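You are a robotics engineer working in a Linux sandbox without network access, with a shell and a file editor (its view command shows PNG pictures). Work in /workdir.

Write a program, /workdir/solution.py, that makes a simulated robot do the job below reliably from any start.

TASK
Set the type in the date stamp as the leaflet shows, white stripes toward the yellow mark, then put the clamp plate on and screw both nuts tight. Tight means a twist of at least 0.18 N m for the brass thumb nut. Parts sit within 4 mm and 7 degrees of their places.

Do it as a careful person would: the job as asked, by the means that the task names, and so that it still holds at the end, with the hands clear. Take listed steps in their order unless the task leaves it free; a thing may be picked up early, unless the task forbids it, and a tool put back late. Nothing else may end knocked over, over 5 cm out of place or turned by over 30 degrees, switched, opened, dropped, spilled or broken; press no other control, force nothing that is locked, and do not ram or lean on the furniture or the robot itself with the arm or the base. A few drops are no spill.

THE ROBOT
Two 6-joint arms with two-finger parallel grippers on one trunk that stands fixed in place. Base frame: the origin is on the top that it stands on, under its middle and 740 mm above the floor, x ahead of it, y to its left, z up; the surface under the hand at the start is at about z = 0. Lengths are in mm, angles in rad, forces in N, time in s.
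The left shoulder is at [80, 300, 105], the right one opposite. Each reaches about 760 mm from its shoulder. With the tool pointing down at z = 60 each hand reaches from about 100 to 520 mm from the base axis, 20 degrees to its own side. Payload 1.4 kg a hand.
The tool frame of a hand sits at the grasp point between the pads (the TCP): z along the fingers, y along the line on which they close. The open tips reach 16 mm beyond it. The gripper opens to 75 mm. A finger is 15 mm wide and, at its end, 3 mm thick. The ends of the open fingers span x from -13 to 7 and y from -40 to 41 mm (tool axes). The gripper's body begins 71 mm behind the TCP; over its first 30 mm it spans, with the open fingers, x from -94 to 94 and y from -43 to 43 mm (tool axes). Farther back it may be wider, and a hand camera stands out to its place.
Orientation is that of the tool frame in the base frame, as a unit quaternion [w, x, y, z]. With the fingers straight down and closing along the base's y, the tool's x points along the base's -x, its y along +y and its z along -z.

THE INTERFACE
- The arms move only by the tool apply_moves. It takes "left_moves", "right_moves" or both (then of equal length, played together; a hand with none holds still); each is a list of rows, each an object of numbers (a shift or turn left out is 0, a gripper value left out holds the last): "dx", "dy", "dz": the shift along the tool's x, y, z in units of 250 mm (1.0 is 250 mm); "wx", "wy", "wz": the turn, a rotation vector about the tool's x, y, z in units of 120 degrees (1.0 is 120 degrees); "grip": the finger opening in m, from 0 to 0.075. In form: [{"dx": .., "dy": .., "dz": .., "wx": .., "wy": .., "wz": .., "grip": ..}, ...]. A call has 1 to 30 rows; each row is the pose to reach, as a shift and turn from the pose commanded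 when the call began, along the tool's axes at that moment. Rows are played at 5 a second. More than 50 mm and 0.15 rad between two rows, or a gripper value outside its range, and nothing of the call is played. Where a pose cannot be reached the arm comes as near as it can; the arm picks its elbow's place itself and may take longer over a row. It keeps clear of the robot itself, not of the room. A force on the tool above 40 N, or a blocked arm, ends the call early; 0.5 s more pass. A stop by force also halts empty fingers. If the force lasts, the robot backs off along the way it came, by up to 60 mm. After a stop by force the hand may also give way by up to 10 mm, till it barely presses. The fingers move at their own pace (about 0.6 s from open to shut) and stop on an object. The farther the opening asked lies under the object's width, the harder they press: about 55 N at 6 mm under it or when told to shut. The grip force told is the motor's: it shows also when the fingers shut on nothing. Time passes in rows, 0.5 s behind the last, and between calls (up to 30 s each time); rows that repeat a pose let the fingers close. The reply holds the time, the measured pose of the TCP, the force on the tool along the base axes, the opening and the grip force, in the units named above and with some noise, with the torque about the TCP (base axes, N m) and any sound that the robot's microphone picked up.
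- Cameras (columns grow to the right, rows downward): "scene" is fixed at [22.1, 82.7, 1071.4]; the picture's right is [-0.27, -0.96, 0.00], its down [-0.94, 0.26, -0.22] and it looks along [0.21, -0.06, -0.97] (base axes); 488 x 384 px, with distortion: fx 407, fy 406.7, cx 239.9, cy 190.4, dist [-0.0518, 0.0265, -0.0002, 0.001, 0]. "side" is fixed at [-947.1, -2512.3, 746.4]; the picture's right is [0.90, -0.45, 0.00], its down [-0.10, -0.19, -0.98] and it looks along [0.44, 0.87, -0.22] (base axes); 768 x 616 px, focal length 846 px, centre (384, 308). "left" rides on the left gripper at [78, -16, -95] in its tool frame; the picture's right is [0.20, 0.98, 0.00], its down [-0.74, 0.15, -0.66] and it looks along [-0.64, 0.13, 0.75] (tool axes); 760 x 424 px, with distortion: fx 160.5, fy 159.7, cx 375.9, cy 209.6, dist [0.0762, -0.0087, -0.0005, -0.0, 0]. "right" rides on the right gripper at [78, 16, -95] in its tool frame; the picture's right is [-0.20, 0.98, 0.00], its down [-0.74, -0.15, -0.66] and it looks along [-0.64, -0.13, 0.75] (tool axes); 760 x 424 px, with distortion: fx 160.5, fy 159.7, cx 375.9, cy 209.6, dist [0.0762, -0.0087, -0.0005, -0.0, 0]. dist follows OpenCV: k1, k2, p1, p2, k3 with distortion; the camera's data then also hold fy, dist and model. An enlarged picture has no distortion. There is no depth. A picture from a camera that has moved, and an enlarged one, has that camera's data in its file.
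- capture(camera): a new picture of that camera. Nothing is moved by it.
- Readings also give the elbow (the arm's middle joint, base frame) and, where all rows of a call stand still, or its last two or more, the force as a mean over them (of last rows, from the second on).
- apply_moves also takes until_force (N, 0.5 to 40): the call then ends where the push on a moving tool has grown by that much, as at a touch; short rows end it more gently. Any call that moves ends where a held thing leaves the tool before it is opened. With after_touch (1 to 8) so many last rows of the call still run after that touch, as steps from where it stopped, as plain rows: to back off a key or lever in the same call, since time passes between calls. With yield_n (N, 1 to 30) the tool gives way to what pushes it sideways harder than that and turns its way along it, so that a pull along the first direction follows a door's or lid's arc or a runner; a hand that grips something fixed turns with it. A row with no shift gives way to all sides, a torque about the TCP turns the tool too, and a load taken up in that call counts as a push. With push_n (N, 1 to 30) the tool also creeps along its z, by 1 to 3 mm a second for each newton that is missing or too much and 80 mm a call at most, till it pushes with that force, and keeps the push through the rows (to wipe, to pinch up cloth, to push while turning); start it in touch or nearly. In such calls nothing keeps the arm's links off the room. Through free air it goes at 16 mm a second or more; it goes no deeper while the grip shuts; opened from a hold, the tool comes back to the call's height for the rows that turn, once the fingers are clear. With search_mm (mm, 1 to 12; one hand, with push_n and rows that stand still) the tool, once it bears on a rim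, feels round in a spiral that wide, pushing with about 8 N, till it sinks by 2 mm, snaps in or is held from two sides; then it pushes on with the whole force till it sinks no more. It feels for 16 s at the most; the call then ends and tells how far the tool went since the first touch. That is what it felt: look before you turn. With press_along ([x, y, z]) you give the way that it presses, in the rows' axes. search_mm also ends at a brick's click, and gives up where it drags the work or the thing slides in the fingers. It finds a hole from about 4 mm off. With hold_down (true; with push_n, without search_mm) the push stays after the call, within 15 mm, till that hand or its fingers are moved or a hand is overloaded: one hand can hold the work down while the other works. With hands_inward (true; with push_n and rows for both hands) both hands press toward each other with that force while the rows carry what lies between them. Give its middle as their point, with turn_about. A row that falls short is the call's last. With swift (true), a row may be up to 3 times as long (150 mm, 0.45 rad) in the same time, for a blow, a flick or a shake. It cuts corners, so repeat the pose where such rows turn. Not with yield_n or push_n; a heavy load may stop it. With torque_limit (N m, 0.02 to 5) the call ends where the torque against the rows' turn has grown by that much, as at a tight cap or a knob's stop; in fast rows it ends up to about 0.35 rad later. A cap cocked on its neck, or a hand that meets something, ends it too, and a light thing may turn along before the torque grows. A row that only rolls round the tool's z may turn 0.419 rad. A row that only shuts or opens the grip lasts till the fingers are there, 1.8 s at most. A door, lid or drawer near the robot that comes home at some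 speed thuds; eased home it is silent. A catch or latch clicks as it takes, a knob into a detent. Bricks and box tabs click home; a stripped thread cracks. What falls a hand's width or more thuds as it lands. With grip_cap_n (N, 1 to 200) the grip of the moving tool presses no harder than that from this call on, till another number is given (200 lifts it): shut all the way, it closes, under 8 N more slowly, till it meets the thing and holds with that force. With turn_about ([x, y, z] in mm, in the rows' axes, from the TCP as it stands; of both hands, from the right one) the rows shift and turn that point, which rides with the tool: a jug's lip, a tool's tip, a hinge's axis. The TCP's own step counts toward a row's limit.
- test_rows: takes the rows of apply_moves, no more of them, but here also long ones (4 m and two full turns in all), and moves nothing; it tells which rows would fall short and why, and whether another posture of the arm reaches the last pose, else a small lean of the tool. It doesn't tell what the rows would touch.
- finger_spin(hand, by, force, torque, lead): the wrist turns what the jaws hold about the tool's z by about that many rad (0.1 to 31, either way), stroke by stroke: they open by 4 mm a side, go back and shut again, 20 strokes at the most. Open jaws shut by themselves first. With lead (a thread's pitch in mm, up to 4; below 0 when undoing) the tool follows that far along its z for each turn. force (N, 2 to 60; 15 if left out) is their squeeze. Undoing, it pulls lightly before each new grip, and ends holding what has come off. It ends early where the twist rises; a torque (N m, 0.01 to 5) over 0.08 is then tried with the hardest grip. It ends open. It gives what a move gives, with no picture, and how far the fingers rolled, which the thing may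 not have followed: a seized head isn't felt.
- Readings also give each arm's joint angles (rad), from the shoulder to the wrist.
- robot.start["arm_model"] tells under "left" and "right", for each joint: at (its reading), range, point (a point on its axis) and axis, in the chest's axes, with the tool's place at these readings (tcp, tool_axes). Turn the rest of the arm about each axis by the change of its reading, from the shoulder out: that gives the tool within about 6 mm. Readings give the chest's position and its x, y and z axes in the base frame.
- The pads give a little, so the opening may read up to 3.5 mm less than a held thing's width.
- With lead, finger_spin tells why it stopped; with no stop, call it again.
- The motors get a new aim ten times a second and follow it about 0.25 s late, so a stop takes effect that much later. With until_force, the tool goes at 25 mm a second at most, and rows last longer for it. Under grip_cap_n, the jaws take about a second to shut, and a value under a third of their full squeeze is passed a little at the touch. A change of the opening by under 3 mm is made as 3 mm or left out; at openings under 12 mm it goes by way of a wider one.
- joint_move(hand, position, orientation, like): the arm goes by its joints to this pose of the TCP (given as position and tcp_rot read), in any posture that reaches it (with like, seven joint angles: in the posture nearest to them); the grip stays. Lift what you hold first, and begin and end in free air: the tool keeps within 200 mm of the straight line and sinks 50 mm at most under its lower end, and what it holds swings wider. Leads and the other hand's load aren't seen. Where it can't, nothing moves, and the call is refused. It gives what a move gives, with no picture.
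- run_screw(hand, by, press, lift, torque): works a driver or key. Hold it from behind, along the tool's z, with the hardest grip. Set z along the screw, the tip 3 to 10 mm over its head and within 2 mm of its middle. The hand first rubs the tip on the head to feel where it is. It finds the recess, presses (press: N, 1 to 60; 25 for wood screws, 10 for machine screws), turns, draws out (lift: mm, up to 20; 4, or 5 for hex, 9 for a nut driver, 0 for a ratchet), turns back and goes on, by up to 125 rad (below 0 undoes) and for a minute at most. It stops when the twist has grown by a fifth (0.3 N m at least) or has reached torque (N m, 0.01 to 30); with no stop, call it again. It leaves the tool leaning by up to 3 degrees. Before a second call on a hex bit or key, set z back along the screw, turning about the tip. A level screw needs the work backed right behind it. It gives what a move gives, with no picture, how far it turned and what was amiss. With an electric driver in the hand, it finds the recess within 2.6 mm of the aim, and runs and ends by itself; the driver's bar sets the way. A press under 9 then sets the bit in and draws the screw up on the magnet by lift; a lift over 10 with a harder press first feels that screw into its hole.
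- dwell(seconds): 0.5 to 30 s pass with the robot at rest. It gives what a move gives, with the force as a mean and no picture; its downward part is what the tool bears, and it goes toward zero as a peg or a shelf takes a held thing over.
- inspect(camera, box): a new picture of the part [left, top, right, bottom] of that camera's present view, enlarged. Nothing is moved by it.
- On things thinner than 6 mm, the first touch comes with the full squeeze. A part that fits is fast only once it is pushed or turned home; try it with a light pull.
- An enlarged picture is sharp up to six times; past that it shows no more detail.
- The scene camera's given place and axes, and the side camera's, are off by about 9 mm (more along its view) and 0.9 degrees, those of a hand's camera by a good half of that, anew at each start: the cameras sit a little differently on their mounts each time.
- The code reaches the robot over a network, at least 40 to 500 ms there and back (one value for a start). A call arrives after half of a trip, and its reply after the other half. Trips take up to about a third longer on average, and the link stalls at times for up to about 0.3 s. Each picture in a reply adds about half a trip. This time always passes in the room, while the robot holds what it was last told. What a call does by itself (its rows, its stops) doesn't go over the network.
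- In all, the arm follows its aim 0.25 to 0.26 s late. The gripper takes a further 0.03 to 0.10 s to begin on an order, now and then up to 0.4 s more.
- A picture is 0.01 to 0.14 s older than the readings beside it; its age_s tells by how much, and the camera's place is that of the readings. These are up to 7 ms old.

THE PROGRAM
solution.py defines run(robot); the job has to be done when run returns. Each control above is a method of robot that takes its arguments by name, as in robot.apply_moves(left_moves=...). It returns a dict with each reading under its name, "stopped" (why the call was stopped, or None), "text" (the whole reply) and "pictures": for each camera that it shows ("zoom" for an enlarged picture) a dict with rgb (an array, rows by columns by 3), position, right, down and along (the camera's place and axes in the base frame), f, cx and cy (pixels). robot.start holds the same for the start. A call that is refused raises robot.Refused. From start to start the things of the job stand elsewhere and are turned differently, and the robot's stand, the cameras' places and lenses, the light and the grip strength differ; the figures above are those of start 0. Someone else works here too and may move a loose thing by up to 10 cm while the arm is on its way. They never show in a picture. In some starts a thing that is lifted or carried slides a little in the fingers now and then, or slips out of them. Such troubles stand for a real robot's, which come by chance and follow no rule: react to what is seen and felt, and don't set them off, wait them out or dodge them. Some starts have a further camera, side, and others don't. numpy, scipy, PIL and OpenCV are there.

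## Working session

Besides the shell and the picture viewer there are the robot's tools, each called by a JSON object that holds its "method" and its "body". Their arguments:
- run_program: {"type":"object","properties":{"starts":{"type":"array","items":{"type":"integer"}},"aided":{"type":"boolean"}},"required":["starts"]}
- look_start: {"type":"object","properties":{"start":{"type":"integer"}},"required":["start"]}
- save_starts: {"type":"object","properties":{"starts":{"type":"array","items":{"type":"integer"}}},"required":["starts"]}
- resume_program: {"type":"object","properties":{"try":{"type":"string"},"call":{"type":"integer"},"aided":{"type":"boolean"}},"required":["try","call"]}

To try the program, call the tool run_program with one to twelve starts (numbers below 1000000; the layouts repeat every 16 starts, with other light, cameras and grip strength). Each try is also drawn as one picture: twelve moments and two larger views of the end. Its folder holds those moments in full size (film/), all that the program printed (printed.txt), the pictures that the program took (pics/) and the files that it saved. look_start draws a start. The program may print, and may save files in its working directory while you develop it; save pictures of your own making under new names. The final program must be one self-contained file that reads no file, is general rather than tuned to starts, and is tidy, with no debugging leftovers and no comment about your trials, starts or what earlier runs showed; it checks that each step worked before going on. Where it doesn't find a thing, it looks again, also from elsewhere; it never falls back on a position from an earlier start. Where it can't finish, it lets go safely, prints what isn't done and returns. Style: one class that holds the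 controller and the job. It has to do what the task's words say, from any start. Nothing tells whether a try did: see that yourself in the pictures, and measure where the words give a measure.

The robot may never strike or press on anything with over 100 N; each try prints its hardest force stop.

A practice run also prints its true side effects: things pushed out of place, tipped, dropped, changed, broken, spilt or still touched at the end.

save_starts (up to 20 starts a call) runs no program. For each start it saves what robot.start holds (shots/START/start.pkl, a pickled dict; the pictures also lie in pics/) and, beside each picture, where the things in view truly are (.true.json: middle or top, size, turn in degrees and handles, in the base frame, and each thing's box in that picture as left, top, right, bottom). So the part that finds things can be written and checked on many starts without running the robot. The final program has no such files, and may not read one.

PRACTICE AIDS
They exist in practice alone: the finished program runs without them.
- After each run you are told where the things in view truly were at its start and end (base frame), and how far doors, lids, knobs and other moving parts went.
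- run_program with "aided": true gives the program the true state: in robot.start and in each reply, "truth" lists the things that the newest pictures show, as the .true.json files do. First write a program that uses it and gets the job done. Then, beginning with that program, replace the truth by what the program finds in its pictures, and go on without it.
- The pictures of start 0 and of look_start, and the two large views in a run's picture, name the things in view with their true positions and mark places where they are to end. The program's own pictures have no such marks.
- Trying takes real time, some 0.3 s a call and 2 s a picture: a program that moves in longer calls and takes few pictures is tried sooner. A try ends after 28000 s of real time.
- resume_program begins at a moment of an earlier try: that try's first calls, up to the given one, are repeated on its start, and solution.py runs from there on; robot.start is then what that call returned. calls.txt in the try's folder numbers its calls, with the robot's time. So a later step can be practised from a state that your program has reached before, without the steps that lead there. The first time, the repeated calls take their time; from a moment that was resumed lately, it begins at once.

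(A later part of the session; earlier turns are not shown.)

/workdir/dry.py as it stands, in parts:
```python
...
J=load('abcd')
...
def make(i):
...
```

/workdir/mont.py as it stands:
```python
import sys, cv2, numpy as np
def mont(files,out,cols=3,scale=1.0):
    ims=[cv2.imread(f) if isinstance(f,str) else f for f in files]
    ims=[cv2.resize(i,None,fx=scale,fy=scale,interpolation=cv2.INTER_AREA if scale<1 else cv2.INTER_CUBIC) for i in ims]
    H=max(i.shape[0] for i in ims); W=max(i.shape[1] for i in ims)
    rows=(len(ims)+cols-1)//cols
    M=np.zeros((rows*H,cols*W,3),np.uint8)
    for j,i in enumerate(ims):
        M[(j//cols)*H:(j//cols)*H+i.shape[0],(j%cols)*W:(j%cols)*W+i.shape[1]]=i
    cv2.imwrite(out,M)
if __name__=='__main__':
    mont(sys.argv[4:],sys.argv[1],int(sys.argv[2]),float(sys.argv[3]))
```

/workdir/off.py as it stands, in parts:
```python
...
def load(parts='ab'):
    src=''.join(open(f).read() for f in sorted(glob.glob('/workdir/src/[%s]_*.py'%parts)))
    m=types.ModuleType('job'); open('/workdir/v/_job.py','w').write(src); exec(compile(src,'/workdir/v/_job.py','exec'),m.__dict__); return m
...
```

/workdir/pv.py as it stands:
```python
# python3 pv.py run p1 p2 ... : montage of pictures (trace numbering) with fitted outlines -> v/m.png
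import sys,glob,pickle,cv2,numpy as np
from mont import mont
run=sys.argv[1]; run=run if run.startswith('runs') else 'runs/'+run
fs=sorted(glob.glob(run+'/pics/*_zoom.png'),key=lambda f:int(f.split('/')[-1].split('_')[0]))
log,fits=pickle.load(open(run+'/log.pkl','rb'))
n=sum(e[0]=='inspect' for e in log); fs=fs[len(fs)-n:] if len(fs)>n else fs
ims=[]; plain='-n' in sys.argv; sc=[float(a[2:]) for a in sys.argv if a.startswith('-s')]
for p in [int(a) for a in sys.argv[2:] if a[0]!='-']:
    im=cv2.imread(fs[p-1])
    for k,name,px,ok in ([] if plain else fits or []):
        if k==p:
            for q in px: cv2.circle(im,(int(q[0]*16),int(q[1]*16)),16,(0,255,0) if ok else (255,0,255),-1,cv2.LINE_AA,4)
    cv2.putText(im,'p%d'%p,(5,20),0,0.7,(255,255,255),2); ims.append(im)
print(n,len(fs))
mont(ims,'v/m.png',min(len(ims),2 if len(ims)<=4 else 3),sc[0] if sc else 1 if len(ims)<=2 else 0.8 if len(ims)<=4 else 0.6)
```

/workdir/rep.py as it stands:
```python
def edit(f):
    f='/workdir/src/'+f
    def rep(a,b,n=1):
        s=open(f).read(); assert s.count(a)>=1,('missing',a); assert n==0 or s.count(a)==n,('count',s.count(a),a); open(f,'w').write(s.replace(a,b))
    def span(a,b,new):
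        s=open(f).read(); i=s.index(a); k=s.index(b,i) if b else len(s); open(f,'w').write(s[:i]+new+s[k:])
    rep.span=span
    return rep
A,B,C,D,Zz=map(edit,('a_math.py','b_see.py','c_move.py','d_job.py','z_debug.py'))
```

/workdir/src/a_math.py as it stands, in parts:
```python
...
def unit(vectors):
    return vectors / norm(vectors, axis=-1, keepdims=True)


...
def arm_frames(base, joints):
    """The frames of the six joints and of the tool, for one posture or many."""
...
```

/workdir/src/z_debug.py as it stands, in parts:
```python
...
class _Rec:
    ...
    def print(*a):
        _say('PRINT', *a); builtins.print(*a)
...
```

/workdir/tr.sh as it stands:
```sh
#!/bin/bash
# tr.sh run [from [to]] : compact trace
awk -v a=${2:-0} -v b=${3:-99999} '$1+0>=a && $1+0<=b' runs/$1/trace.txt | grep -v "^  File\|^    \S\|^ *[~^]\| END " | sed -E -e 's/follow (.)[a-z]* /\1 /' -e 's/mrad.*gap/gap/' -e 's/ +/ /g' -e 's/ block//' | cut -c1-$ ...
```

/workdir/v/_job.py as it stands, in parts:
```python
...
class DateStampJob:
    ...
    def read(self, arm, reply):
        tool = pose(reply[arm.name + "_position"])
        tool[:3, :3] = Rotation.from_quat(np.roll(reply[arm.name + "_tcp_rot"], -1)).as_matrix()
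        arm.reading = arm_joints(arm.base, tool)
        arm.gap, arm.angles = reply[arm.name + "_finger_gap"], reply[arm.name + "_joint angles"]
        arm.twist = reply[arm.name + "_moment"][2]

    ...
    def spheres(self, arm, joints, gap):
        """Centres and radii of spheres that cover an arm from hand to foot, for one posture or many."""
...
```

View /workdir/v/m.png

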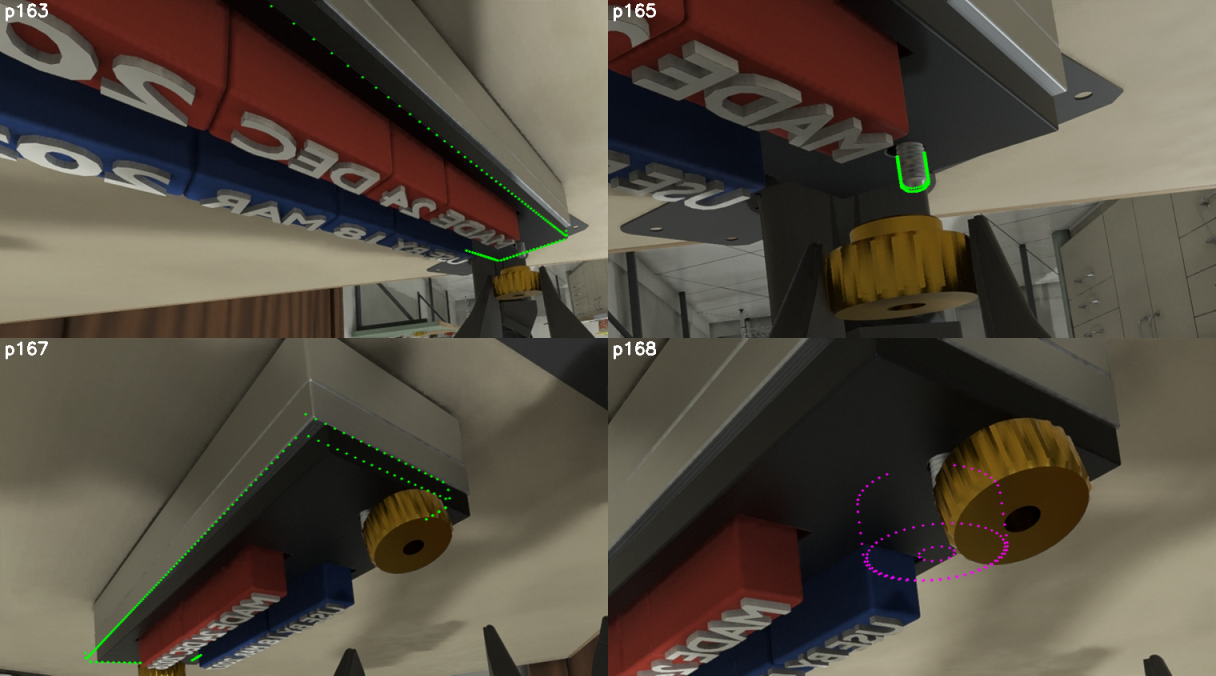

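```bash
cd /workdir; grep -n "PRINT\|REPLY" runs/038_start99/trace.txt | cut -c1-260; n=$(grep "PRINT Trouble: the left arm stopped" runs/038_start99/trace.txt | head -1 | awk '{print $1}'); W=170 ./tr.sh 038_start99 $((n-14)) $((n+22)) | grep -v " fit \|recover right" | head -90
```

```text
516: 249 p111  271.3 PRINT Trouble: the blue month block has been moved.
581: 287 p124  331.5   REPLY apply_moves ['stops so far: 1, the hardest at 40 N', 'stopped in row 3 (left hand): the force on the tool passed its limit at 40 N (the readings are from after the stop); the commanded pose is now the measured one']
582: 287 p124  331.5 PRINT Trouble: the left arm stopped short.
584: 288 p124  333.2   REPLY apply_moves ['stops so far: 1, the hardest at 40 N']
586: 289 p124  334.2   REPLY joint_move ['stops so far: 1, the hardest at 40 N']
590: 290 p124  335.6   REPLY apply_moves ['stops so far: 1, the hardest at 40 N']
594: 292 p125  337.4   REPLY apply_moves ['stops so far: 1, the hardest at 40 N']
596: 293 p125  338.9   REPLY apply_moves ['stops so far: 1, the hardest at 40 N']
597: 293 p125  338.9 PRINT Trouble: the left arm stopped short.
599: 294 p125  340.6   REPLY apply_moves ['stops so far: 1, the hardest at 40 N']
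601: 295 p125  341.5   REPLY joint_move ['stops so far: 1, the hardest at 40 N']
605: 296 p125  342.9   REPLY apply_moves ['stops so far: 1, the hardest at 40 N']
609: 298 p126  344.8   REPLY apply_moves ['stops so far: 2, the hardest at 40 N', 'stopped in row 3 (left hand): the force on the tool passed its limit at 40 N (the readings are from after the stop); the commanded pose is now the measured one']
610: 298 p126  344.8 PRINT Trouble: the left arm stopped short.
612: 299 p126  346.5   REPLY apply_moves ['stops so far: 2, the hardest at 40 N']
614: 300 p126  347.4   REPLY joint_move ['stops so far: 2, the hardest at 40 N']
618: 301 p126  348.8   REPLY apply_moves ['stops so far: 2, the hardest at 40 N']
622: 303 p127  350.5   REPLY apply_moves ['stops so far: 2, the hardest at 40 N']
624: 304 p127  352.2   REPLY apply_moves ['stops so far: 2, the hardest at 40 N']
626: 305 p127  353.3   REPLY apply_moves ['stops so far: 2, the hardest at 40 N']
627: 305 p127  353.3 PRINT Trouble: the left arm stopped short.
629: 306 p127  355.1   REPLY apply_moves ['stops so far: 2, the hardest at 40 N']
631: 307 p127  356.0   REPLY joint_move ['stops so far: 2, the hardest at 40 N']
635: 308 p127  361.9   REPLY apply_moves ['stops so far: 2, the hardest at 40 N']
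636: 309 p127  367.0   REPLY apply_moves ['stops so far: 2, the hardest at 40 N']
637: 310 p127  369.2   REPLY apply_moves ['stops so far: 2, the hardest at 40 N']
641: 311 p128  369.2 PRINT Trouble: the blue month block isn't in the fingers as it should be.
643: 312 p128  370.9   REPLY apply_moves ['stops so far: 2, the hardest at 40 N']
648: 313 p128  372.1   REPLY apply_moves ['stops so far: 2, the hardest at 40 N']
652: 314 p129  372.1 PRINT Trouble: the blue month block isn't in the fingers as it should be.
654: 315 p129  373.8   REPLY apply_moves ['stops so far: 2, the hardest at 40 N']
660: 316 p129  377.8   REPLY apply_moves ['stops so far: 2, the hardest at 40 N']
662: 317 p129  379.1   REPLY apply_moves ['stops so far: 2, the hardest at 40 N']
664: 318 p129  380.5   REPLY apply_moves ['stops so far: 2, the hardest at 40 N']
666: 319 p129  381.4   REPLY apply_moves ['stops so far: 2, the hardest at 40 N']
668: 320 p129  382.7   REPLY apply_moves ['stops so far: 2, the hardest at 40 N']
671: 321 p129  383.9   REPLY apply_moves ['stops so far: 2, the hardest at 40 N']
673: 322 p129  385.2   REPLY apply_moves ['stops so far: 2, the hardest at 40 N']
679: 328 p134  390.2   REPLY apply_moves ['stops so far: 2, the hardest at 40 N']
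688: 334 p139  394.9   REPLY apply_moves ['stops so far: 2, the hardest at 40 N']
697: 336 p140  397.2   REPLY apply_moves ['stops so far: 2, the hardest at 40 N']
706: 338 p141  399.3   REPLY apply_moves ['stops so far: 2, the hardest at 40 N']
718: 345 p147  405.0   REPLY apply_moves ['stops so far: 2, the hardest at 40 N']
726: 351 p152  409.3   REPLY apply_moves ['stops so far: 2, the hardest at 40 N']
737: 353 p153  412.4   REPLY apply_moves ['stops so far: 2, the hardest at 40 N']
739: 354 p153  416.6   REPLY apply_moves ['stops so far: 2, the hardest at 40 N']
746: 356 p154  418.2   REPLY apply_moves ['stops so far: 2, the hardest at 40 N']
754: 358 p155  419.8   REPLY apply_moves ['stops so far: 2, the hardest at 40 N']
756: 359 p155  420.9   REPLY apply_moves ['stops so far: 2, the hardest at 40 N']
759: 360 p155  422.0   REPLY apply_moves ['stops so far: 2, the hardest at 40 N']
761: 361 p155  423.1   REPLY apply_moves ['stops so far: 2, the hardest at 40 N']
763: 362 p155  424.5   REPLY apply_moves ['stops so far: 2, the hardest at 40 N']
768: 364 p156  426.0   REPLY apply_moves ['stops so far: 2, the hardest at 40 N']
773: 365 p156  428.5   REPLY apply_moves ['stops so far: 2, the hardest at 40 N']
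779: 368 p158  430.6   REPLY apply_moves ['stops so far: 2, the hardest at 40 N']
782: 369 p158  432.2   REPLY apply_moves ['stops so far: 2, the hardest at 40 N']
786: 371 p159  433.5   REPLY apply_moves ['stops so far: 2, the hardest at 40 N']
787: 372 p159  434.4   REPLY apply_moves ['stops so far: 2, the hardest at 40 N']
788: 373 p159  435.3   REPLY apply_moves ['stops so far: 2, the hardest at 40 N']
789: 374 p159  436.2   REPLY apply_moves ['stops so far: 2, the hardest at 40 N']
791: 375 p159  437.6   REPLY apply_moves ['stops so far: 2, the hardest at 40 N']
794: 376 p159  438.9   REPLY apply_moves ['stops so far: 2, the hardest at 40 N']
797: 377 p159  440.0   REPLY apply_moves ['stops so far: 2, the hardest at 40 N']
799: 378 p159  441.6   REPLY apply_moves ['stops so far: 2, the hardest at 40 N']
811: 381 p161  446.9   REPLY apply_moves ['stops so far: 2, the hardest at 40 N']
819: 383 p162  448.3   REPLY apply_moves ['stops so far: 2, the hardest at 40 N']
821: 384 p162  449.9   REPLY apply_moves ['stops so far: 2, the hardest at 40 N']
823: 385 p162  451.5   REPLY apply_moves ['stops so far: 2, the hardest at 40 N']
825: 386 p162  454.0   REPLY apply_moves ['stops so far: 2, the hardest at 40 N']
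827: 387 p162  455.8   REPLY apply_moves ['stops so far: 2, the hardest at 40 N']
832: 393 p167  460.4   REPLY apply_moves ['stops so far: 2, the hardest at 40 N']
835: 394 p167  464.1   REPLY apply_moves ['stops so far: 2, the hardest at 40 N']
843: 397 p169  467.9   REPLY apply_moves ['stops so far: 2, the hardest at 40 N']
852: 399 p170  472.0   REPLY apply_moves ['stops so far: 2, the hardest at 40 N']
859: 401 p171  473.8   REPLY apply_moves ['stops so far: 2, the hardest at 40 N']
866: 403 p172  475.2   REPLY apply_moves ['stops so far: 2, the hardest at 40 N']
868: 404 p172  476.3   REPLY apply_moves ['stops so far: 2, the hardest at 40 N']
870: 405 p172  477.7   REPLY apply_moves ['stops so far: 2, the hardest at 40 N']
873: 406 p172  478.8   REPLY apply_moves ['stops so far: 2, the hardest at 40 N']
875: 407 p172  479.9   REPLY apply_moves ['stops so far: 2, the hardest at 40 N']
877: 408 p172  481.2   REPLY apply_moves ['stops so far: 2, the hardest at 40 N']
883: 410 p173  487.6   REPLY apply_moves ['stops so far: 2, the hardest at 40 N']
884: 411 p173  489.9   REPLY apply_moves ['stops so far: 2, the hardest at 40 N']
888: 413 p174  491.6   REPLY apply_moves ['stops so far: 2, the hardest at 40 N']
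890: 414 p174  492.7   REPLY apply_moves ['stops so far: 2, the hardest at 40 N']
892: 415 p174  494.3   REPLY apply_moves ['stops so far: 2, the hardest at 40 N']
894: 416 p174  495.6   REPLY apply_moves ['stops so far: 2, the hardest at 40 N']
898: 417 p174  498.2   REPLY apply_moves ['stops so far: 2, the hardest at 40 N']
905: 419 p175  499.8   REPLY apply_moves ['stops so far: 2, the hardest at 40 N']
913: 421 p176  501.4   REPLY apply_moves ['stops so far: 2, the hardest at 40 N']
915: 422 p176  502.5   REPLY apply_moves ['stops so far: 2, the hardest at 40 N']
918: 423 p176  503.6   REPLY apply_moves ['stops so far: 2, the hardest at 40 N']
920: 424 p176  504.8   REPLY apply_moves ['stops so far: 2, the hardest at 40 N']
922: 425 p176  506.2   REPLY apply_moves ['stops so far: 2, the hardest at 40 N']
928: 427 p177  510.0   REPLY apply_moves ['stops so far: 2, the hardest at 40 N']
934: 430 p179  511.9   REPLY apply_moves ['stops so far: 2, the hardest at 40 N']
937: 431 p179  513.4   REPLY apply_moves ['stops so far: 2, the hardest at 40 N']
941: 433 p180  514.7   REPLY apply_moves ['stops so far: 2, the hardest at 40 N']
942: 434 p180  515.6   REPLY apply_moves ['stops so far: 2, the hardest at 40 N']
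943: 435 p180  516.5   REPLY apply_moves ['stops so far: 2, the hardest at 40 N']
944: 436 p180  517.5   REPLY apply_moves ['stops so far: 2, the hardest at 40 N']
946: 437 p180  518.8   REPLY apply_moves ['stops so far: 2, the hardest at 40 N']
949: 438 p180  519.9   REPLY apply_moves ['stops so far: 2, the hardest at 40 N']
951: 439 p180  520.8   REPLY apply_moves ['stops so far: 2, the hardest at 40 N']
952: 440 p180  521.8   REPLY apply_moves ['stops so far: 2, the hardest at 40 N']
953: 441 p180  522.7   REPLY apply_moves ['stops so far: 2, the hardest at 40 N']
954: 442 p180  523.6   REPLY apply_moves ['stops so far: 2, the hardest at 40 N']
956: 443 p180  528.5   REPLY apply_moves ['stops so far: 2, the hardest at 40 N']
959: 444 p180  529.7   REPLY apply_moves ['stops so far: 2, the hardest at 40 N']
962: 445 p180  530.8   REPLY apply_moves ['stops so far: 2, the hardest at 40 N']
964: 446 p180  532.5   REPLY apply_moves ['stops so far: 2, the hardest at 40 N']
975: 449 p182  536.2   REPLY apply_moves ['stops so far: 2, the hardest at 40 N']
977: 450 p182  538.0   REPLY apply_moves ['stops so far: 2, the hardest at 40 N']
984: 452 p183  539.8   REPLY apply_moves ['stops so far: 2, the hardest at 40 N']
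992: 454 p184  541.4   REPLY apply_moves ['stops so far: 2, the hardest at 40 N']
994: 455 p184  542.5   REPLY apply_moves ['stops so far: 2, the hardest at 40 N']
997: 456 p184  543.6   REPLY apply_moves ['stops so far: 2, the hardest at 40 N']
999: 457 p184  544.9   REPLY apply_moves ['stops so far: 2, the hardest at 40 N']
1001: 458 p184  546.0   REPLY apply_moves ['stops so far: 2, the hardest at 40 N']
1007: 460 p185  548.1   REPLY apply_moves ['stops so far: 2, the hardest at 40 N']
1013: 463 p187  550.2   REPLY apply_moves ['stops so far: 2, the hardest at 40 N']
1016: 464 p187  551.8   REPLY apply_moves ['stops so far: 2, the hardest at 40 N']
1020: 466 p188  553.0   REPLY apply_moves ['stops so far: 2, the hardest at 40 N']
1022: 467 p188  554.4   REPLY apply_moves ['stops so far: 2, the hardest at 40 N']
1025: 468 p188  555.5   REPLY apply_moves ['stops so far: 2, the hardest at 40 N']
1028: 469 p188  556.6   REPLY apply_moves ['stops so far: 2, the hardest at 40 N']
1030: 470 p188  558.1   REPLY apply_moves ['stops so far: 2, the hardest at 40 N']
1037: 473 p190  562.1   REPLY apply_moves ['stops so far: 2, the hardest at 40 N']
1061: 476 p192  564.9   REPLY apply_moves ['stops so far: 2, the hardest at 40 N']
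1063: 477 p192  567.2   REPLY apply_moves ['stops so far: 2, the hardest at 40 N']
1067: 479 p193  569.0   REPLY apply_moves ['stops so far: 2, the hardest at 40 N']
1071: 481 p194  570.3   REPLY apply_moves ['stops so far: 2, the hardest at 40 N']
1072: 482 p194  571.2   REPLY apply_moves ['stops so far: 2, the hardest at 40 N']
1074: 483 p194  572.3   REPLY apply_moves ['stops so far: 2, the hardest at 40 N']
1076: 484 p194  573.6   REPLY apply_moves ['stops so far: 2, the hardest at 40 N']
1079: 485 p194  575.3   REPLY apply_moves ['stops so far: 2, the hardest at 40 N']
1081: 486 p194  576.5   REPLY apply_moves ['stops so far: 2, the hardest at 40 N']
1083: 487 p194  577.8   REPLY apply_moves ['stops so far: 2, the hardest at 40 N']
1089: 489 p195  581.4   REPLY apply_moves ['stops so far: 2, the hardest at 40 N']
1095: 492 p197  583.7   REPLY apply_moves ['stops so far: 2, the hardest at 40 N']
1099: 494 p198  585.6   REPLY apply_moves ['stops so far: 2, the hardest at 40 N']
1101: 495 p198  586.6   REPLY apply_moves ['stops so far: 2, the hardest at 40 N']
1102: 496 p198  587.5   REPLY apply_moves ['stops so far: 2, the hardest at 40 N']
1104: 497 p198  589.1   REPLY apply_moves ['stops so far: 2, the hardest at 40 N']
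1107: 498 p198  590.2   REPLY apply_moves ['stops so far: 2, the hardest at 40 N']
1110: 499 p198  591.8   REPLY apply_moves ['stops so far: 2, the hardest at 40 N']
1113: 500 p198  592.9   REPLY apply_moves ['stops so far: 2, the hardest at 40 N']
1115: 501 p198  594.5   REPLY apply_moves ['stops so far: 2, the hardest at 40 N']
1124: 503 p199  597.9   REPLY apply_moves ['stops so far: 2, the hardest at 40 N']
1126: 504 p199  602.8   REPLY apply_moves ['stops so far: 2, the hardest at 40 N']
1133: 506 p200  604.6   REPLY apply_moves ['stops so far: 2, the hardest at 40 N']
1141: 508 p201  606.2   REPLY apply_moves ['stops so far: 2, the hardest at 40 N']
1143: 509 p201  607.6   REPLY apply_moves ['stops so far: 2, the hardest at 40 N']
1146: 510 p201  608.7   REPLY apply_moves ['stops so far: 2, the hardest at 40 N']
1148: 511 p201  609.8   REPLY apply_moves ['stops so far: 2, the hardest at 40 N']
1150: 512 p201  611.1   REPLY apply_moves ['stops so far: 2, the hardest at 40 N']
1156: 514 p202  613.9   REPLY apply_moves ['stops so far: 2, the hardest at 40 N']
1170: 518 p205  616.2   REPLY apply_moves ['stops so far: 2, the hardest at 40 N']
1180: 520 p206  618.5   REPLY apply_moves ['stops so far: 2, the hardest at 40 N']
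1182: 521 p206  619.4   REPLY apply_moves ['stops so far: 2, the hardest at 40 N']
1183: 522 p206  620.3   REPLY apply_moves ['stops so far: 2, the hardest at 40 N']
1184: 523 p206  621.3   REPLY apply_moves ['stops so far: 2, the hardest at 40 N']
1185: 524 p206  622.2   REPLY apply_moves ['stops so far: 2, the hardest at 40 N']
1187: 525 p206  623.7   REPLY apply_moves ['stops so far: 2, the hardest at 40 N']
1190: 526 p206  624.9   REPLY apply_moves ['stops so far: 2, the hardest at 40 N']
1192: 527 p206  625.9   REPLY apply_moves ['stops so far: 2, the hardest at 40 N']
1193: 528 p206  626.8   REPLY apply_moves ['stops so far: 2, the hardest at 40 N']
1194: 529 p206  627.7   REPLY apply_moves ['stops so far: 2, the hardest at 40 N']
1195: 530 p206  628.6   REPLY apply_moves ['stops so far: 2, the hardest at 40 N']
1197: 531 p206  631.8   REPLY apply_moves ['stops so far: 2, the hardest at 40 N']
1200: 532 p206  632.9   REPLY apply_moves ['stops so far: 2, the hardest at 40 N']
1202: 533 p206  633.8   REPLY apply_moves ['stops so far: 2, the hardest at 40 N']
1203: 534 p206  634.7   REPLY apply_moves ['stops so far: 2, the hardest at 40 N']
1204: 535 p206  635.7   REPLY apply_moves ['stops so far: 2, the hardest at 40 N']
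1205: 536 p206  636.6   REPLY apply_moves ['stops so far: 2, the hardest at 40 N']
1207: 537 p206  640.1   REPLY apply_moves ['stops so far: 2, the hardest at 40 N']
1210: 538 p206  643.7   REPLY apply_moves ['stops so far: 2, the hardest at 40 N']
1212: 539 p206  646.9   REPLY apply_moves ['stops so far: 2, the hardest at 40 N']
1215: 540 p206  647.8   REPLY apply_moves ['stops so far: 2, the hardest at 40 N']
< truncated lines 180-246 >
...st at 40 N']
1402: 622 p221  845.2   REPLY apply_moves ['stops so far: 2, the hardest at 40 N']
1404: 623 p221  847.4   REPLY apply_moves ['stops so far: 2, the hardest at 40 N']
1407: 624 p221  848.5   REPLY apply_moves ['stops so far: 2, the hardest at 40 N']
1409: 625 p221  853.9   REPLY apply_moves ['stops so far: 2, the hardest at 40 N']
1410: 626 p221  857.2   REPLY apply_moves ['stops so far: 2, the hardest at 40 N']
1414: 628 p222  858.7   REPLY apply_moves ['stops so far: 2, the hardest at 40 N']
1416: 629 p222  865.2   REPLY apply_moves ['stops so far: 2, the hardest at 40 N']
1418: 630 p222  867.9   REPLY apply_moves ['stops so far: 2, the hardest at 40 N', 'stopped in row 7 (left hand): the torque grew by the amount asked; the commanded pose is now the measured one']
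1420: 631 p222  868.8   REPLY apply_moves ['stops so far: 2, the hardest at 40 N']
1422: 632 p222  869.7   REPLY apply_moves ['stops so far: 2, the hardest at 40 N']
1424: 633 p222  870.6   REPLY apply_moves ['stops so far: 2, the hardest at 40 N']
1427: 634 p222  871.8   REPLY apply_moves ['stops so far: 2, the hardest at 40 N']
1429: 635 p222  872.7   REPLY joint_move ['stops so far: 2, the hardest at 40 N']
1430: 636 p222  874.2   REPLY apply_moves ['stops so far: 2, the hardest at 40 N']
1442: 639 p224  876.8   REPLY apply_moves ['stops so far: 2, the hardest at 40 N']
1445: 640 p224  882.4   REPLY apply_moves ['stops so far: 2, the hardest at 40 N']
1446: 641 p224  885.7   REPLY apply_moves ['stops so far: 2, the hardest at 40 N']
1453: 643 p225  887.3   REPLY apply_moves ['stops so far: 2, the hardest at 40 N']
1460: 644 p226  887.3 PRINT Trouble: there is no room to take the nut 2.
1462: 645 p226  888.9   REPLY apply_moves ['stops so far: 2, the hardest at 40 N']
1464: 646 p226  890.4   REPLY apply_moves ['stops so far: 2, the hardest at 40 N']
1470: 647 p226  891.5   REPLY apply_moves ['stops so far: 2, the hardest at 40 N']
1473: 648 p226  893.7   REPLY apply_moves ['stops so far: 2, the hardest at 40 N']
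1475: 649 p226  895.0   REPLY apply_moves ['stops so far: 2, the hardest at 40 N']
1482: 651 p227  896.6   REPLY apply_moves ['stops so far: 2, the hardest at 40 N']
1490: 653 p228  898.2   REPLY apply_moves ['stops so far: 2, the hardest at 40 N']
1492: 654 p228  899.3   REPLY apply_moves ['stops so far: 2, the hardest at 40 N']
1495: 655 p228  900.5   REPLY apply_moves ['stops so far: 2, the hardest at 40 N']
1497: 656 p228  901.6   REPLY apply_moves ['stops so far: 2, the hardest at 40 N']
1499: 657 p228  902.9   REPLY apply_moves ['stops so far: 2, the hardest at 40 N']
1504: 659 p229  904.6   REPLY apply_moves ['stops so far: 2, the hardest at 40 N']
1509: 660 p229  910.8   REPLY apply_moves ['stops so far: 2, the hardest at 40 N']
1510: 661 p229  915.7   REPLY apply_moves ['stops so far: 2, the hardest at 40 N']
1524: 665 p232  918.3   REPLY apply_moves ['stops so far: 2, the hardest at 40 N']
1534: 667 p233  920.8   REPLY apply_moves ['stops so far: 2, the hardest at 40 N']
1536: 668 p233  921.7   REPLY apply_moves ['stops so far: 2, the hardest at 40 N']
1537: 669 p233  922.6   REPLY apply_moves ['stops so far: 2, the hardest at 40 N']
1538: 670 p233  923.5   REPLY apply_moves ['stops so far: 2, the hardest at 40 N']
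1539: 671 p233  924.5   REPLY apply_moves ['stops so far: 2, the hardest at 40 N']
1541: 672 p233  926.0   REPLY apply_moves ['stops so far: 2, the hardest at 40 N']
1544: 673 p233  929.5   REPLY apply_moves ['stops so far: 2, the hardest at 40 N']
1546: 674 p233  932.9   REPLY apply_moves ['stops so far: 2, the hardest at 40 N']
1549: 675 p233  933.8   REPLY apply_moves ['stops so far: 2, the hardest at 40 N']
1551: 676 p233  934.7   REPLY apply_moves ['stops so far: 2, the hardest at 40 N']
1553: 677 p233  935.6   REPLY apply_moves ['stops so far: 2, the hardest at 40 N']
1555: 678 p233  937.1   REPLY apply_moves ['stops so far: 2, the hardest at 40 N']
1564: 681 p235  943.1   REPLY apply_moves ['stops so far: 2, the hardest at 40 N']
1565: 682 p235  944.6   REPLY apply_moves ['stops so far: 2, the hardest at 40 N']
1571: 685 p237  947.5   REPLY apply_moves ['stops so far: 2, the hardest at 40 N']
1573: 686 p237  948.6   REPLY apply_moves ['stops so far: 2, the hardest at 40 N']
1575: 687 p237  954.8   REPLY apply_moves ['stops so far: 2, the hardest at 40 N']
1577: 688 p237  958.5   REPLY apply_moves ['stops so far: 2, the hardest at 40 N']
1579: 689 p237  960.7   REPLY apply_moves ['stops so far: 2, the hardest at 40 N']
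1582: 690 p237  961.9   REPLY apply_moves ['stops so far: 2, the hardest at 40 N']
1584: 691 p237  967.0   REPLY apply_moves ['stops so far: 2, the hardest at 40 N']
1585: 692 p237  970.5   REPLY apply_moves ['stops so far: 2, the hardest at 40 N']
1589: 694 p238  972.0   REPLY apply_moves ['stops so far: 2, the hardest at 40 N']
1591: 695 p238  977.4   REPLY apply_moves ['stops so far: 2, the hardest at 40 N']
1593: 696 p238  981.1   REPLY apply_moves ['stops so far: 2, the hardest at 40 N']
1595: 697 p238  983.6   REPLY apply_moves ['stops so far: 2, the hardest at 40 N']
1598: 698 p238  984.8   REPLY apply_moves ['stops so far: 2, the hardest at 40 N']
1600: 699 p238  989.9   REPLY apply_moves ['stops so far: 2, the hardest at 40 N']
1601: 700 p238  993.5   REPLY apply_moves ['stops so far: 2, the hardest at 40 N']
1605: 702 p239  995.0   REPLY apply_moves ['stops so far: 2, the hardest at 40 N']
1607: 703 p239 1000.1   REPLY apply_moves ['stops so far: 2, the hardest at 40 N']
1609: 704 p239 1003.9   REPLY apply_moves ['stops so far: 2, the hardest at 40 N']
1611: 705 p239 1006.0   REPLY apply_moves ['stops so far: 2, the hardest at 40 N']
1614: 706 p239 1007.1   REPLY apply_moves ['stops so far: 2, the hardest at 40 N']
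1616: 707 p239 1012.3   REPLY apply_moves ['stops so far: 2, the hardest at 40 N']
1617: 708 p239 1015.8   REPLY apply_moves ['stops so far: 2, the hardest at 40 N']
1621: 710 p240 1017.3   REPLY apply_moves ['stops so far: 2, the hardest at 40 N']
1623: 711 p240 1023.5   REPLY apply_moves ['stops so far: 2, the hardest at 40 N']
1625: 712 p240 1027.2   REPLY apply_moves ['stops so far: 2, the hardest at 40 N']
1627: 713 p240 1029.3   REPLY apply_moves ['stops so far: 2, the hardest at 40 N']
1630: 714 p240 1030.5   REPLY apply_moves ['stops so far: 2, the hardest at 40 N']
1632: 715 p240 1035.7   REPLY apply_moves ['stops so far: 2, the hardest at 40 N']
1633: 716 p240 1039.2   REPLY apply_moves ['stops so far: 2, the hardest at 40 N']
1637: 718 p241 1040.7   REPLY apply_moves ['stops so far: 2, the hardest at 40 N']
1639: 719 p241 1046.2   REPLY apply_moves ['stops so far: 2, the hardest at 40 N']
1641: 720 p241 1049.8   REPLY apply_moves ['stops so far: 2, the hardest at 40 N']
1643: 721 p241 1051.9   REPLY apply_moves ['stops so far: 2, the hardest at 40 N']
1646: 722 p241 1053.0   REPLY apply_moves ['stops so far: 2, the hardest at 40 N']
1648: 723 p241 1058.2   REPLY apply_moves ['stops so far: 2, the hardest at 40 N']
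1649: 724 p241 1061.7   REPLY apply_moves ['stops so far: 2, the hardest at 40 N']
1653: 726 p242 1063.2   REPLY apply_moves ['stops so far: 2, the hardest at 40 N']
1655: 727 p242 1069.1   REPLY apply_moves ['stops so far: 2, the hardest at 40 N']
1657: 728 p242 1072.7   REPLY apply_moves ['stops so far: 2, the hardest at 40 N']
1659: 729 p242 1074.8   REPLY apply_moves ['stops so far: 2, the hardest at 40 N']
1662: 730 p242 1075.9   REPLY apply_moves ['stops so far: 2, the hardest at 40 N']
1664: 731 p242 1081.1   REPLY apply_moves ['stops so far: 2, the hardest at 40 N']
1665: 732 p242 1084.6   REPLY apply_moves ['stops so far: 2, the hardest at 40 N']
1669: 734 p243 1086.1   REPLY apply_moves ['stops so far: 2, the hardest at 40 N']
1671: 735 p243 1091.3   REPLY apply_moves ['stops so far: 2, the hardest at 40 N']
1673: 736 p243 1094.8   REPLY apply_moves ['stops so far: 2, the hardest at 40 N']
1675: 737 p243 1096.9   REPLY apply_moves ['stops so far: 2, the hardest at 40 N']
1678: 738 p243 1098.2   REPLY apply_moves ['stops so far: 2, the hardest at 40 N']
1680: 739 p243 1103.3   REPLY apply_moves ['stops so far: 2, the hardest at 40 N']
1681: 740 p243 1106.8   REPLY apply_moves ['stops so far: 2, the hardest at 40 N']
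1685: 742 p244 1108.3   REPLY apply_moves ['stops so far: 2, the hardest at 40 N']
1687: 743 p244 1113.5   REPLY apply_moves ['stops so far: 2, the hardest at 40 N']
1689: 744 p244 1117.2   REPLY apply_moves ['stops so far: 2, the hardest at 40 N']
1691: 745 p244 1119.3   REPLY apply_moves ['stops so far: 2, the hardest at 40 N']
1694: 746 p244 1120.5   REPLY apply_moves ['stops so far: 2, the hardest at 40 N']
1696: 747 p244 1125.6   REPLY apply_moves ['stops so far: 2, the hardest at 40 N']
1697: 748 p244 1129.3   REPLY apply_moves ['stops so far: 2, the hardest at 40 N']
1701: 750 p245 1130.8   REPLY apply_moves ['stops so far: 2, the hardest at 40 N']
1703: 751 p245 1135.2   REPLY apply_moves ['stops so far: 2, the hardest at 40 N', 'stopped in row 12 (left hand): the torque grew by the amount asked; the commanded pose is now the measured one']
1705: 752 p245 1136.2   REPLY apply_moves ['stops so far: 2, the hardest at 40 N']
1707: 753 p245 1137.1   REPLY apply_moves ['stops so far: 2, the hardest at 40 N']
1709: 754 p245 1138.0   REPLY apply_moves ['stops so far: 2, the hardest at 40 N']
1712: 755 p245 1139.2   REPLY apply_moves ['stops so far: 2, the hardest at 40 N']
1714: 756 p245 1140.1   REPLY joint_move ['stops so far: 2, the hardest at 40 N']
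1715: 757 p245 1141.7   REPLY apply_moves ['stops so far: 2, the hardest at 40 N']
1725: 760 p247 1144.3   REPLY apply_moves ['stops so far: 2, the hardest at 40 N']
1729: 761 p247 1146.9   REPLY apply_moves ['stops so far: 2, the hardest at 40 N']
1740: 761 p247 1146.9 PRINT The type is set and both nuts are tight.
 273 p120 311.3 l [ 97.2 111.7 44.6] err [ 0.7 -0.1 -1.1] gap 44.1 F [1.5, -2.3, 1.5] M 0.06
 274 p121 311.3 identify blue [63. 93. 12.] None None None
 274 p121 311.3 look left blue month True [45.5 84.9 9.9 62. 87.8 80.2] facing 2.0
 275 p121 313.0 l [ 87.3 106. 35. ] err [ 0.8 0.2 -0.6] gap 44.1 F [3.5, -1.2, 2.0] M -0.05
 276 p122 313.0 identify blue [74. 98. 12.] None None None
 276 p122 313.0 look left blue month True [45.2 84.5 9.8 61.9 87.8 80.4] facing 2.0
 276 p122 313.0 settle left [-1.4 0.8 1.2] [-0.3 -0.6 -0. ] lag [-1. 7. -9. 2. 20. 3.]
 277 p122 314.6 l [75.1 98.9 23. ] err [ 0.2 0.4 -0.3] gap 44.1 F [3.2, -1.0, 0.9] M -0.02
 278 p122 315.7 l [68.9 96. 16.2] err [-0.3 0.8 -1. ] gap 44.1 F [2.6, 0.7, 1.9] M 0.01
 278 p122 315.7 settle left [-0.8 0.8 -0.6] [-0.6 0.1 0.3] lag [ 5. 4. -11. 12. 10. 12.]
 279 p122 317.3 grip left 0 27.3
 280 p122 318.4 l [70.9 95.1 25.7] err [ 0.4 -0.8 1.1] gap 27.3 F [-2.1, -0.8, -4.6] M 0.04
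 281 p122 319.8 l [ 92.2 109.5 48. ] err [-0.8 -0. 0.9] gap 27.3 F [-2.3, 0.4, -2.0] M 0.06
 282 p123 319.8 hold [ -0.2 7.9 26.4 99.4 -98.5 44.2]
 282 p123 319.8 > recover left
 283 p123 321.7 l [ 93.9 108.6 91.3] err [ 1.2 -0.5 1.3] gap 27.3 F [-0.4, -0.5, -3.2] M 0.06
 283 p123 321.7 plan blue month {'seated': np.False_, 'place': array([120., 70., 0., 0., 0., 60.])}
 283 p123 321.7 > set_down left
 285 p123 329.6 l [87.7 88. 54.2] err [-0.8 0.3 -1.7] gap 27.3 F [-2.0, 0.7, 0.9] M 0.04
 286 p124 329.6 hold [ -0.1 8. 26.6 99.5 -98.6 44.1]
 287 p124 331.5 REPLY apply_moves ['stops so far: 1, the hardest at 40 N', 'stopped in row 3 (left hand): the force on the tool passed its limit at 40 N (the readings are
 287 p124 331.5 PRINT Trouble: the left arm stopped short.
 287 p124 331.5 > recover left
 288 p124 333.2 REPLY apply_moves ['stops so far: 1, the hardest at 40 N']
 288 p124 333.2 l [103.1 75.2 92.4] err [ 0.1 -0.8 2.4] gap 27.3 F [-0.4, -0.4, -1.7] M 0.0
 289 p124 334.2 REPLY joint_move ['stops so far: 1, the hardest at 40 N']
 289 p124 334.2 plan blue month {'seated': np.False_, 'place': array([120., 70., 0., 0., 0., 60.])}
 289 p124 334.2 > set_down left
 290 p124 335.6 REPLY apply_moves ['stops so far: 1, the hardest at 40 N']
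 290 p124 335.6 l [89.4 88.6 55.6] err [ 1. 0.8 -0.5] gap 27.3 F [1.3, -1.2, 1.2] M -0.06
 291 p125 335.6 hold [ -0.1 8.1 26.6 99.5 -98.6 44. ]
 292 p125 337.4 REPLY apply_moves ['stops so far: 1, the hardest at 40 N']
 292 p125 337.4 l [105.7 75.2 37.8] err [-4. -0.6 4.9] gap 27.3 F [-7.4, 6.9, 13.2] M -0.75
 293 p125 338.9 REPLY apply_moves ['stops so far: 1, the hardest at 40 N']
 293 p125 338.9 PRINT Trouble: the left arm stopped short.
 293 p125 338.9 > recover left
 294 p125 340.6 REPLY apply_moves ['stops so far: 1, the hardest at 40 N']
 294 p125 340.6 l [115.3 75.2 79. ] err [ 9. 2.5 -11. ] gap 27.3 F [-0.3, 0.2, -2.7] M -0.01
 295 p125 341.5 REPLY joint_move ['stops so far: 1, the hardest at 40 N']
 295 p125 341.5 plan blue month {'seated': np.False_, 'place': array([120., 70., 0., 0., 0., 60.])}
 295 p125 341.5 > set_down left
 296 p125 342.9 REPLY apply_moves ['stops so far: 1, the hardest at 40 N']
 296 p125 342.9 l [89. 88.8 55. ] err [ 0.6 1. -1.1] gap 27.3 F [1.7, -1.5, 0.3] M -0.07
 297 p126 342.9 hold [ -0.1 8.1 26.7 99.5 -98.6 44. ]
 298 p126 344.8 REPLY apply_moves ['stops so far: 2, the hardest at 40 N', 'stopped in row 3 (left hand): the force on the tool passed its limit at 40 N (the readings are
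 298 p126 344.8 PRINT Trouble: the left arm stopped short.
 298 p126 344.8 > recover left
 299 p126 346.5 REPLY apply_moves ['stops so far: 2, the hardest at 40 N']
 299 p126 346.5 l [105.6 79.2 91. ] err [ 0.8 -0.4 1. ] gap 27.3 F [0.2, -0.6, -3.4] M -0.01
 300 p126 347.4 REPLY joint_move ['stops so far: 2, the hardest at 40 N']
 300 p126 347.4 plan blue month {'seated': np.False_, 'place': array([120., 70., 0., 0., 0., 60.])}
 300 p126 347.4 > set_down left
 301 p126 348.8 REPLY apply_moves ['stops so far: 2, the hardest at 40 N']
 301 p126 348.8 l [89.5 87.8 55.6] err [ 1.1 -0. -0.5] gap 27.3 F [1.0, -1.6, 2.4] M -0.01
 302 p127 348.8 hold [ -0.1 8.1 26.7 99.4 -98.6 44. ]
 303 p127 350.5 REPLY apply_moves ['stops so far: 2, the hardest at 40 N']
 303 p127 350.5 l [105.7 74.5 37.5] err [-4.1 -1.3 4.5] gap 27.3 F [-5.4, 3.7, 8.1] M -0.22
 304 p127 352.2 REPLY apply_moves ['stops so far: 2, the hardest at 40 N']
 304 p127 352.2 l [106.4 71.8 36.1] err [-6.6 -2.1 10.1] gap 26.9 F [-5.0, 11.9, 22.8] M -1.14
 305 p127 353.3 REPLY apply_moves ['stops so far: 2, the hardest at 40 N']
 305 p127 353.3 PRINT Trouble: the left arm stopped short.
 305 p127 353.3 > recover left
 306 p127 355.1 REPLY apply_moves ['stops so far: 2, the hardest at 40 N']
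 306 p127 355.1 l [114.7 75.2 80.1] err [ 5.6 0.2 -9.9] gap 40.2 F [0.7, 0.8, -1.9] M -0.02
 307 p127 356.0 REPLY joint_move ['stops so far: 2, the hardest at 40 N']
 307 p127 356.0 plan blue month {'seated': np.False_, 'place': array([390., 130., 0., 0., 0., 0.])}
 307 p127 356.0 > set_down left
 308 p127 361.9 REPLY apply_moves ['stops so far: 2, the hardest at 40 N']
 309 p127 367.0 REPLY apply_moves ['stops so far: 2, the hardest at 40 N']
```

```bash
cd /workdir; python3 - <<'E'
from rep import *
Zz("'left joints', 'right joints'))","'left joints', 'right joints', 'stops so far'))")
E
sed -i 's/grep -v "^  File/grep -v "\\[.stops so far[^]]*N.\\]$\\|^  File/' tr.sh; W=150 ./tr.sh 038_start99 236 272 | grep -v " fit \|recover right\| l \[\|settle" | head -40; python3 pv.py 038_start99 110 111 121 124 -s0.8
```

```text
 236 p106 254.6 holder left True [292.5 135.1 0.2 -0.1 -0.3 101.3]
 237 p107 254.6 hold [ 5.3 0.2 31.4 -180. 0. -0.4]
 238 p107 256.8 miss blue day [-0.51 -0.1 26.07 0.16 0.31 0.34]
 240 p108 258.3 holder left True [292.6 134.9 0.2 -0.1 -0.3 101.3]
 241 p108 260.0 miss blue day [-0.88 0.14 4.55 0.03 -0.25 -0.15]
 242 p108 261.1 miss blue day [-0.07 -0.68 -0.2 -0.19 0.02 0.02]
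 243 p108 262.3 grip left 22.9 23.1
 245 p109 263.8 holder left True [292.7 135. 0.2 -0.1 -0.3 101.3]
 246 p110 263.8 look left blue day True [ 8.9 -15.1 19.5 -0.1 -0.2 0.4] facing 1.0
 246 p110 263.8 miss blue day [-0.09 -0.08 -0.45 -0.08 -0.16 0.35]
 246 p110 263.8 INSTALL blue month call 246 offsets [array([ 2.5, -0.1, 0.4, 2.7, -0.7, -1.2]), array([ 1.1, 0.3, -1. , -0.3, 0.3, 0.7])]
 246 p110 263.8 plan blue month ('right', array([ 0. , -2.7, 29.7, -121. , -121. , -12.7]), 28)
 246 p110 263.8 > pick blue month
 246 p110 263.8 > park left
 248 p110 271.3 r [39.5 82.8 71. ] err [-1.8 -0.9 0.3] gap 39.9 F [-1.3, -8.1, -1.1] M 0.09
 249 p111 271.3 identify blue [34. 80. 12.] blue month [ 27.8 73.6 -0.1 -0.1 -0.5 110.6] 0
 249 p111 271.3 look right blue month True [ 27.8 73.6 -0.1 -0.1 -0.5 110.6] facing 0
 249 p111 271.3 PRINT Trouble: the blue month has been moved.
 249 p111 271.3 > recover left
 250 p111 273.2 grip right 45.9 45.8
 251 p111 274.3 r [36.5 76. 89. ] err [-0.2 -0.6 -1. ] gap 45.8 F [-0.2, -2.7, -4.0] M 0.04
 251 p111 274.3 > visit
 251 p111 274.3 > park right
 252 p111 277.8 r [ 271.9 -267.8 181. ] err [0.5 0.2 1.4] gap 45.8 F [2.2, 2.4, 3.0] M -0.03
 254 p112 280.7 identify blue [17. 71. 12.] None None None
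 254 p112 280.7 look left blue month True [ 27.7 75.8 0. -0.1 -0.5 110.3] facing 2.0
 254 p112 280.7 plan blue month None
 254 p112 280.7 > shove blue month
 255 p112 287.1 r [27.4 77.6 87.3] err [-0.2 1.9 0.2] gap 0.0 F [0.0, 2.9, 3.3] M 0.04
 256 p113 287.1 identify blue [32. 77. 12.] blue month [ 28.3 77. 0.1 -0.1 -0.3 110.5] 3.0
 256 p113 287.1 look right blue month True [ 28.3 77. 0.1 -0.1 -0.3 110.5] facing 3.0
 259 p113 290.8 r [28.7 76.9 57. ] err [ 0.5 0.1 -0.1] gap 0.0 F [-0.4, 0.4, 1.8] M -0.03
 260 p113 292.1 r [28.6 77.4 51.6] err [0.4 0.5 6.4] gap 0.0 F [0.5, 3.9, 7.9] M -0.03
 261 p113 294.7 r [72.6 86.1 45.6] err [0.3 0.4 0.5] gap 0.0 F [-0.6, -1.1, 0.6] M -0.06
 262 p113 296.4 r [73.5 85.8 93.7] err [ 0.9 -0.3 -1.9] gap 0.0 F [-0.1, 3.7, -0.9] M -0.06
 262 p113 296.4 > recover left
 262 p113 296.4 > search
 262 p113 296.4 > discover scene
 267 p118 296.4 > park left 0
 268 p118 301.0 > park right 0
247 247
```

View /workdir/v/m.png

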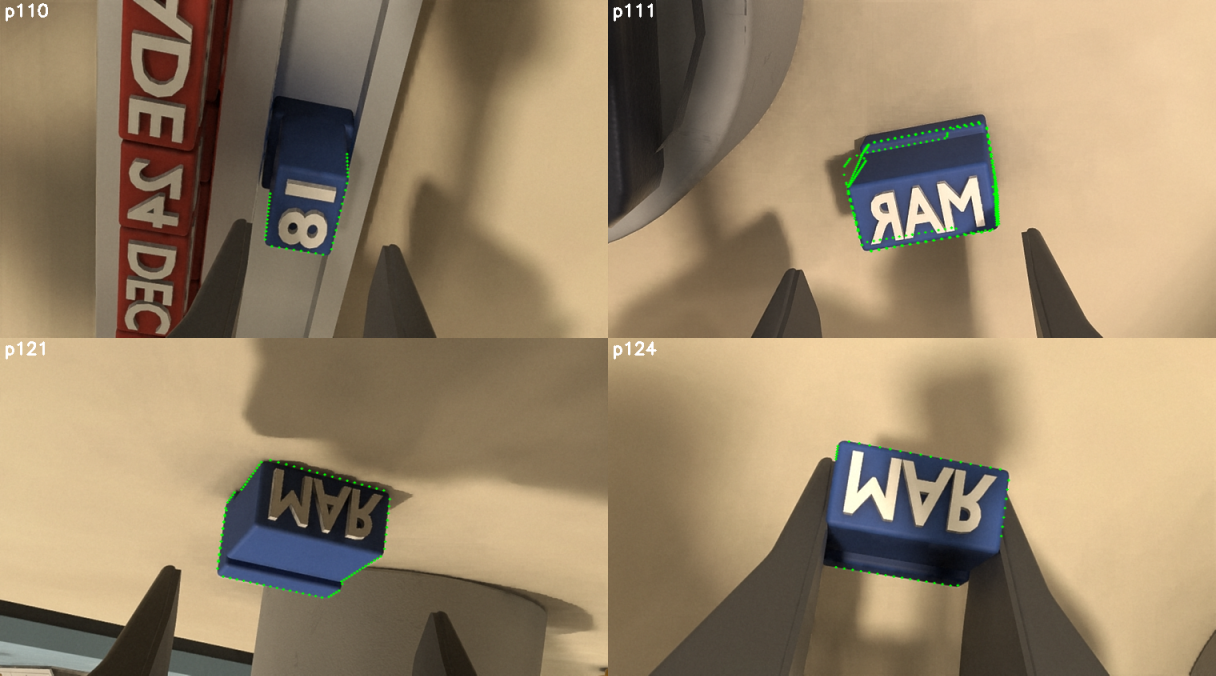

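```bash
cd /workdir; cat > t41.py <<'E'
from dry import *
np.set_printoptions(linewidth=200,precision=1,suppress=True)
log=pickle.load(open('runs/038_start99/log.pkl','rb'))[0]
j,R=make(3); a=j.arms[0]
for k in (286,291,292,297,302,303,304):
    r=log[k][2]
    if 'left_position' not in r: continue
    F=np.array(r['left_contact_force']); M=np.array(r['left_moment'])*1000; p=np.array(r['left_position'])
    j.read(a,r); T=J.arm_frames(a.base,a.reading)
    print(k,'tcp',p,'F',F,'M',M,'q',np.degrees(a.reading)); 
    if np.linalg.norm(F)>9: print('    line',p+np.cross(F,M)/(F@F),J.unit(F)*100,'pitch',F@M/(F@F))
c,r=j.spheres(a,a.reading+np.radians([2.5,-.1,.4,2.7,-.7,-1.2]),27)
print(np.c_[c,r][r>12]); print(T[-1])
E
python3 t41.py
```

```text
286 tcp [87.9 65.1 39.7] F [ 1.6 -0.1 -0.1] M [-20.  20. -10.] q [-123.5   -5.8   63.6   30.2   48.    90.4]
291 tcp [90.7 64.1 40.6] F [-7.4  6.9 13.2] M [ 800. 1710. -750.] q [-122.7   -6.1   63.8   29.7   48.2   92. ]
    line [ -9.6  82.2 -25.1] [-44.5  41.5  79.4] pitch -14.536712338671771
292 tcp [91.3 61.6 39.5] F [-7.7 13.1 23.3] M [ 1380.  2740. -1320.] q [-122.1   -6.1   64.3   28.    48.2   94.1]
    line [-13.6  90.  -11.1] [-27.7  47.1  83.8] pitch -7.092363561172928
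297 tcp [89.8 68.6 40.4] F [-0.3 -0.2 -0.3] M [-30.  20. -40.] q [-123.8   -5.9   63.8   31.1   48.3   89. ]
302 tcp [90.7 63.4 40.4] F [-5.4  3.7  8.1] M [ 540.  830. -220.] q [-122.6   -6.2   64.1   28.9   48.3   92. ]
    line [ 21.2  92.8 -19.3] [-51.9  35.5  77.8] pitch -15.000921998893599
303 tcp [91.4 60.7 39.2] F [-5.  11.9 22.8] M [ 1520.  2880. -1140.] q [-121.9   -6.2   64.5   27.3   48.2   94.5]
    line [-24.  102.9  -8.1] [-19.1  45.4  87. ] pitch 0.9906038313059934
304 tcp [94.3 63.7 40.3] F [-5.3 13.8 25.8] M [ 1380.  2970. -1600.] q [-121.7   -6.7   64.7   28.5   48.4   94.7]
    line [-17.3  94.4   1. ] [-17.8  46.4  86.8] pitch -8.604680095456755
[[ 82.2 118.6  74.   14. ]
 [ 65.4 129.8  51.8  14. ]
 [ 47.3 141.8  31.   14. ]
 [ 56.3  76.5  72.2  14. ]
 [ 39.5  87.8  50.   14. ]
 [ 21.5  99.8  29.2  14. ]
 [ 22.1 156.   43.7  23. ]
 [ -3.  115.1  42.   23. ]
 [ 38.9 144.7  65.9  23. ]
 [ 13.7 103.8  64.2  23. ]
 [ 56.8 132.7  89.6  23. ]
 [ 31.6  91.8  87.8  23. ]
 [  1.9 138.2  90.6  40. ]
 [ 33.7 126.2 133.5  16. ]
 [ 64.4 111.3 150.1  16. ]
 [ 99.6  93.9 162.   20. ]
 [-22.7 152.2 116.4  36. ]
 [-54.   96.5 124.9  41. ]
 [-22.4 152.8 190.3  40. ]
 [ 27.7 242.3 356.2  36. ]
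 [ 16.1 221.6 317.9  36. ]
 [  4.6 201.  279.6  36. ]
 [ -7.  180.3 241.4  36. ]
 [ 47.1 276.9 372.8  48. ]
 [ 64.9 308.8 358.2  50. ]
 [ 61.8 303.2 303.6  36. ]
 [ 58.9 298.  254.   36. ]
 [ 56.  292.9 204.3  36. ]
 [ 53.1 287.7 154.7  36. ]
 [ 50.2 282.5 105.   36. ]
 [ 60.  300.   43.   40. ]]
[[ 0.5 -0.6  0.6 94.3]
 [-0.4 -0.8 -0.4 63.7]
 [ 0.7 -0.  -0.7 40.3]
 [ 0.   0.   0.   1. ]]
```

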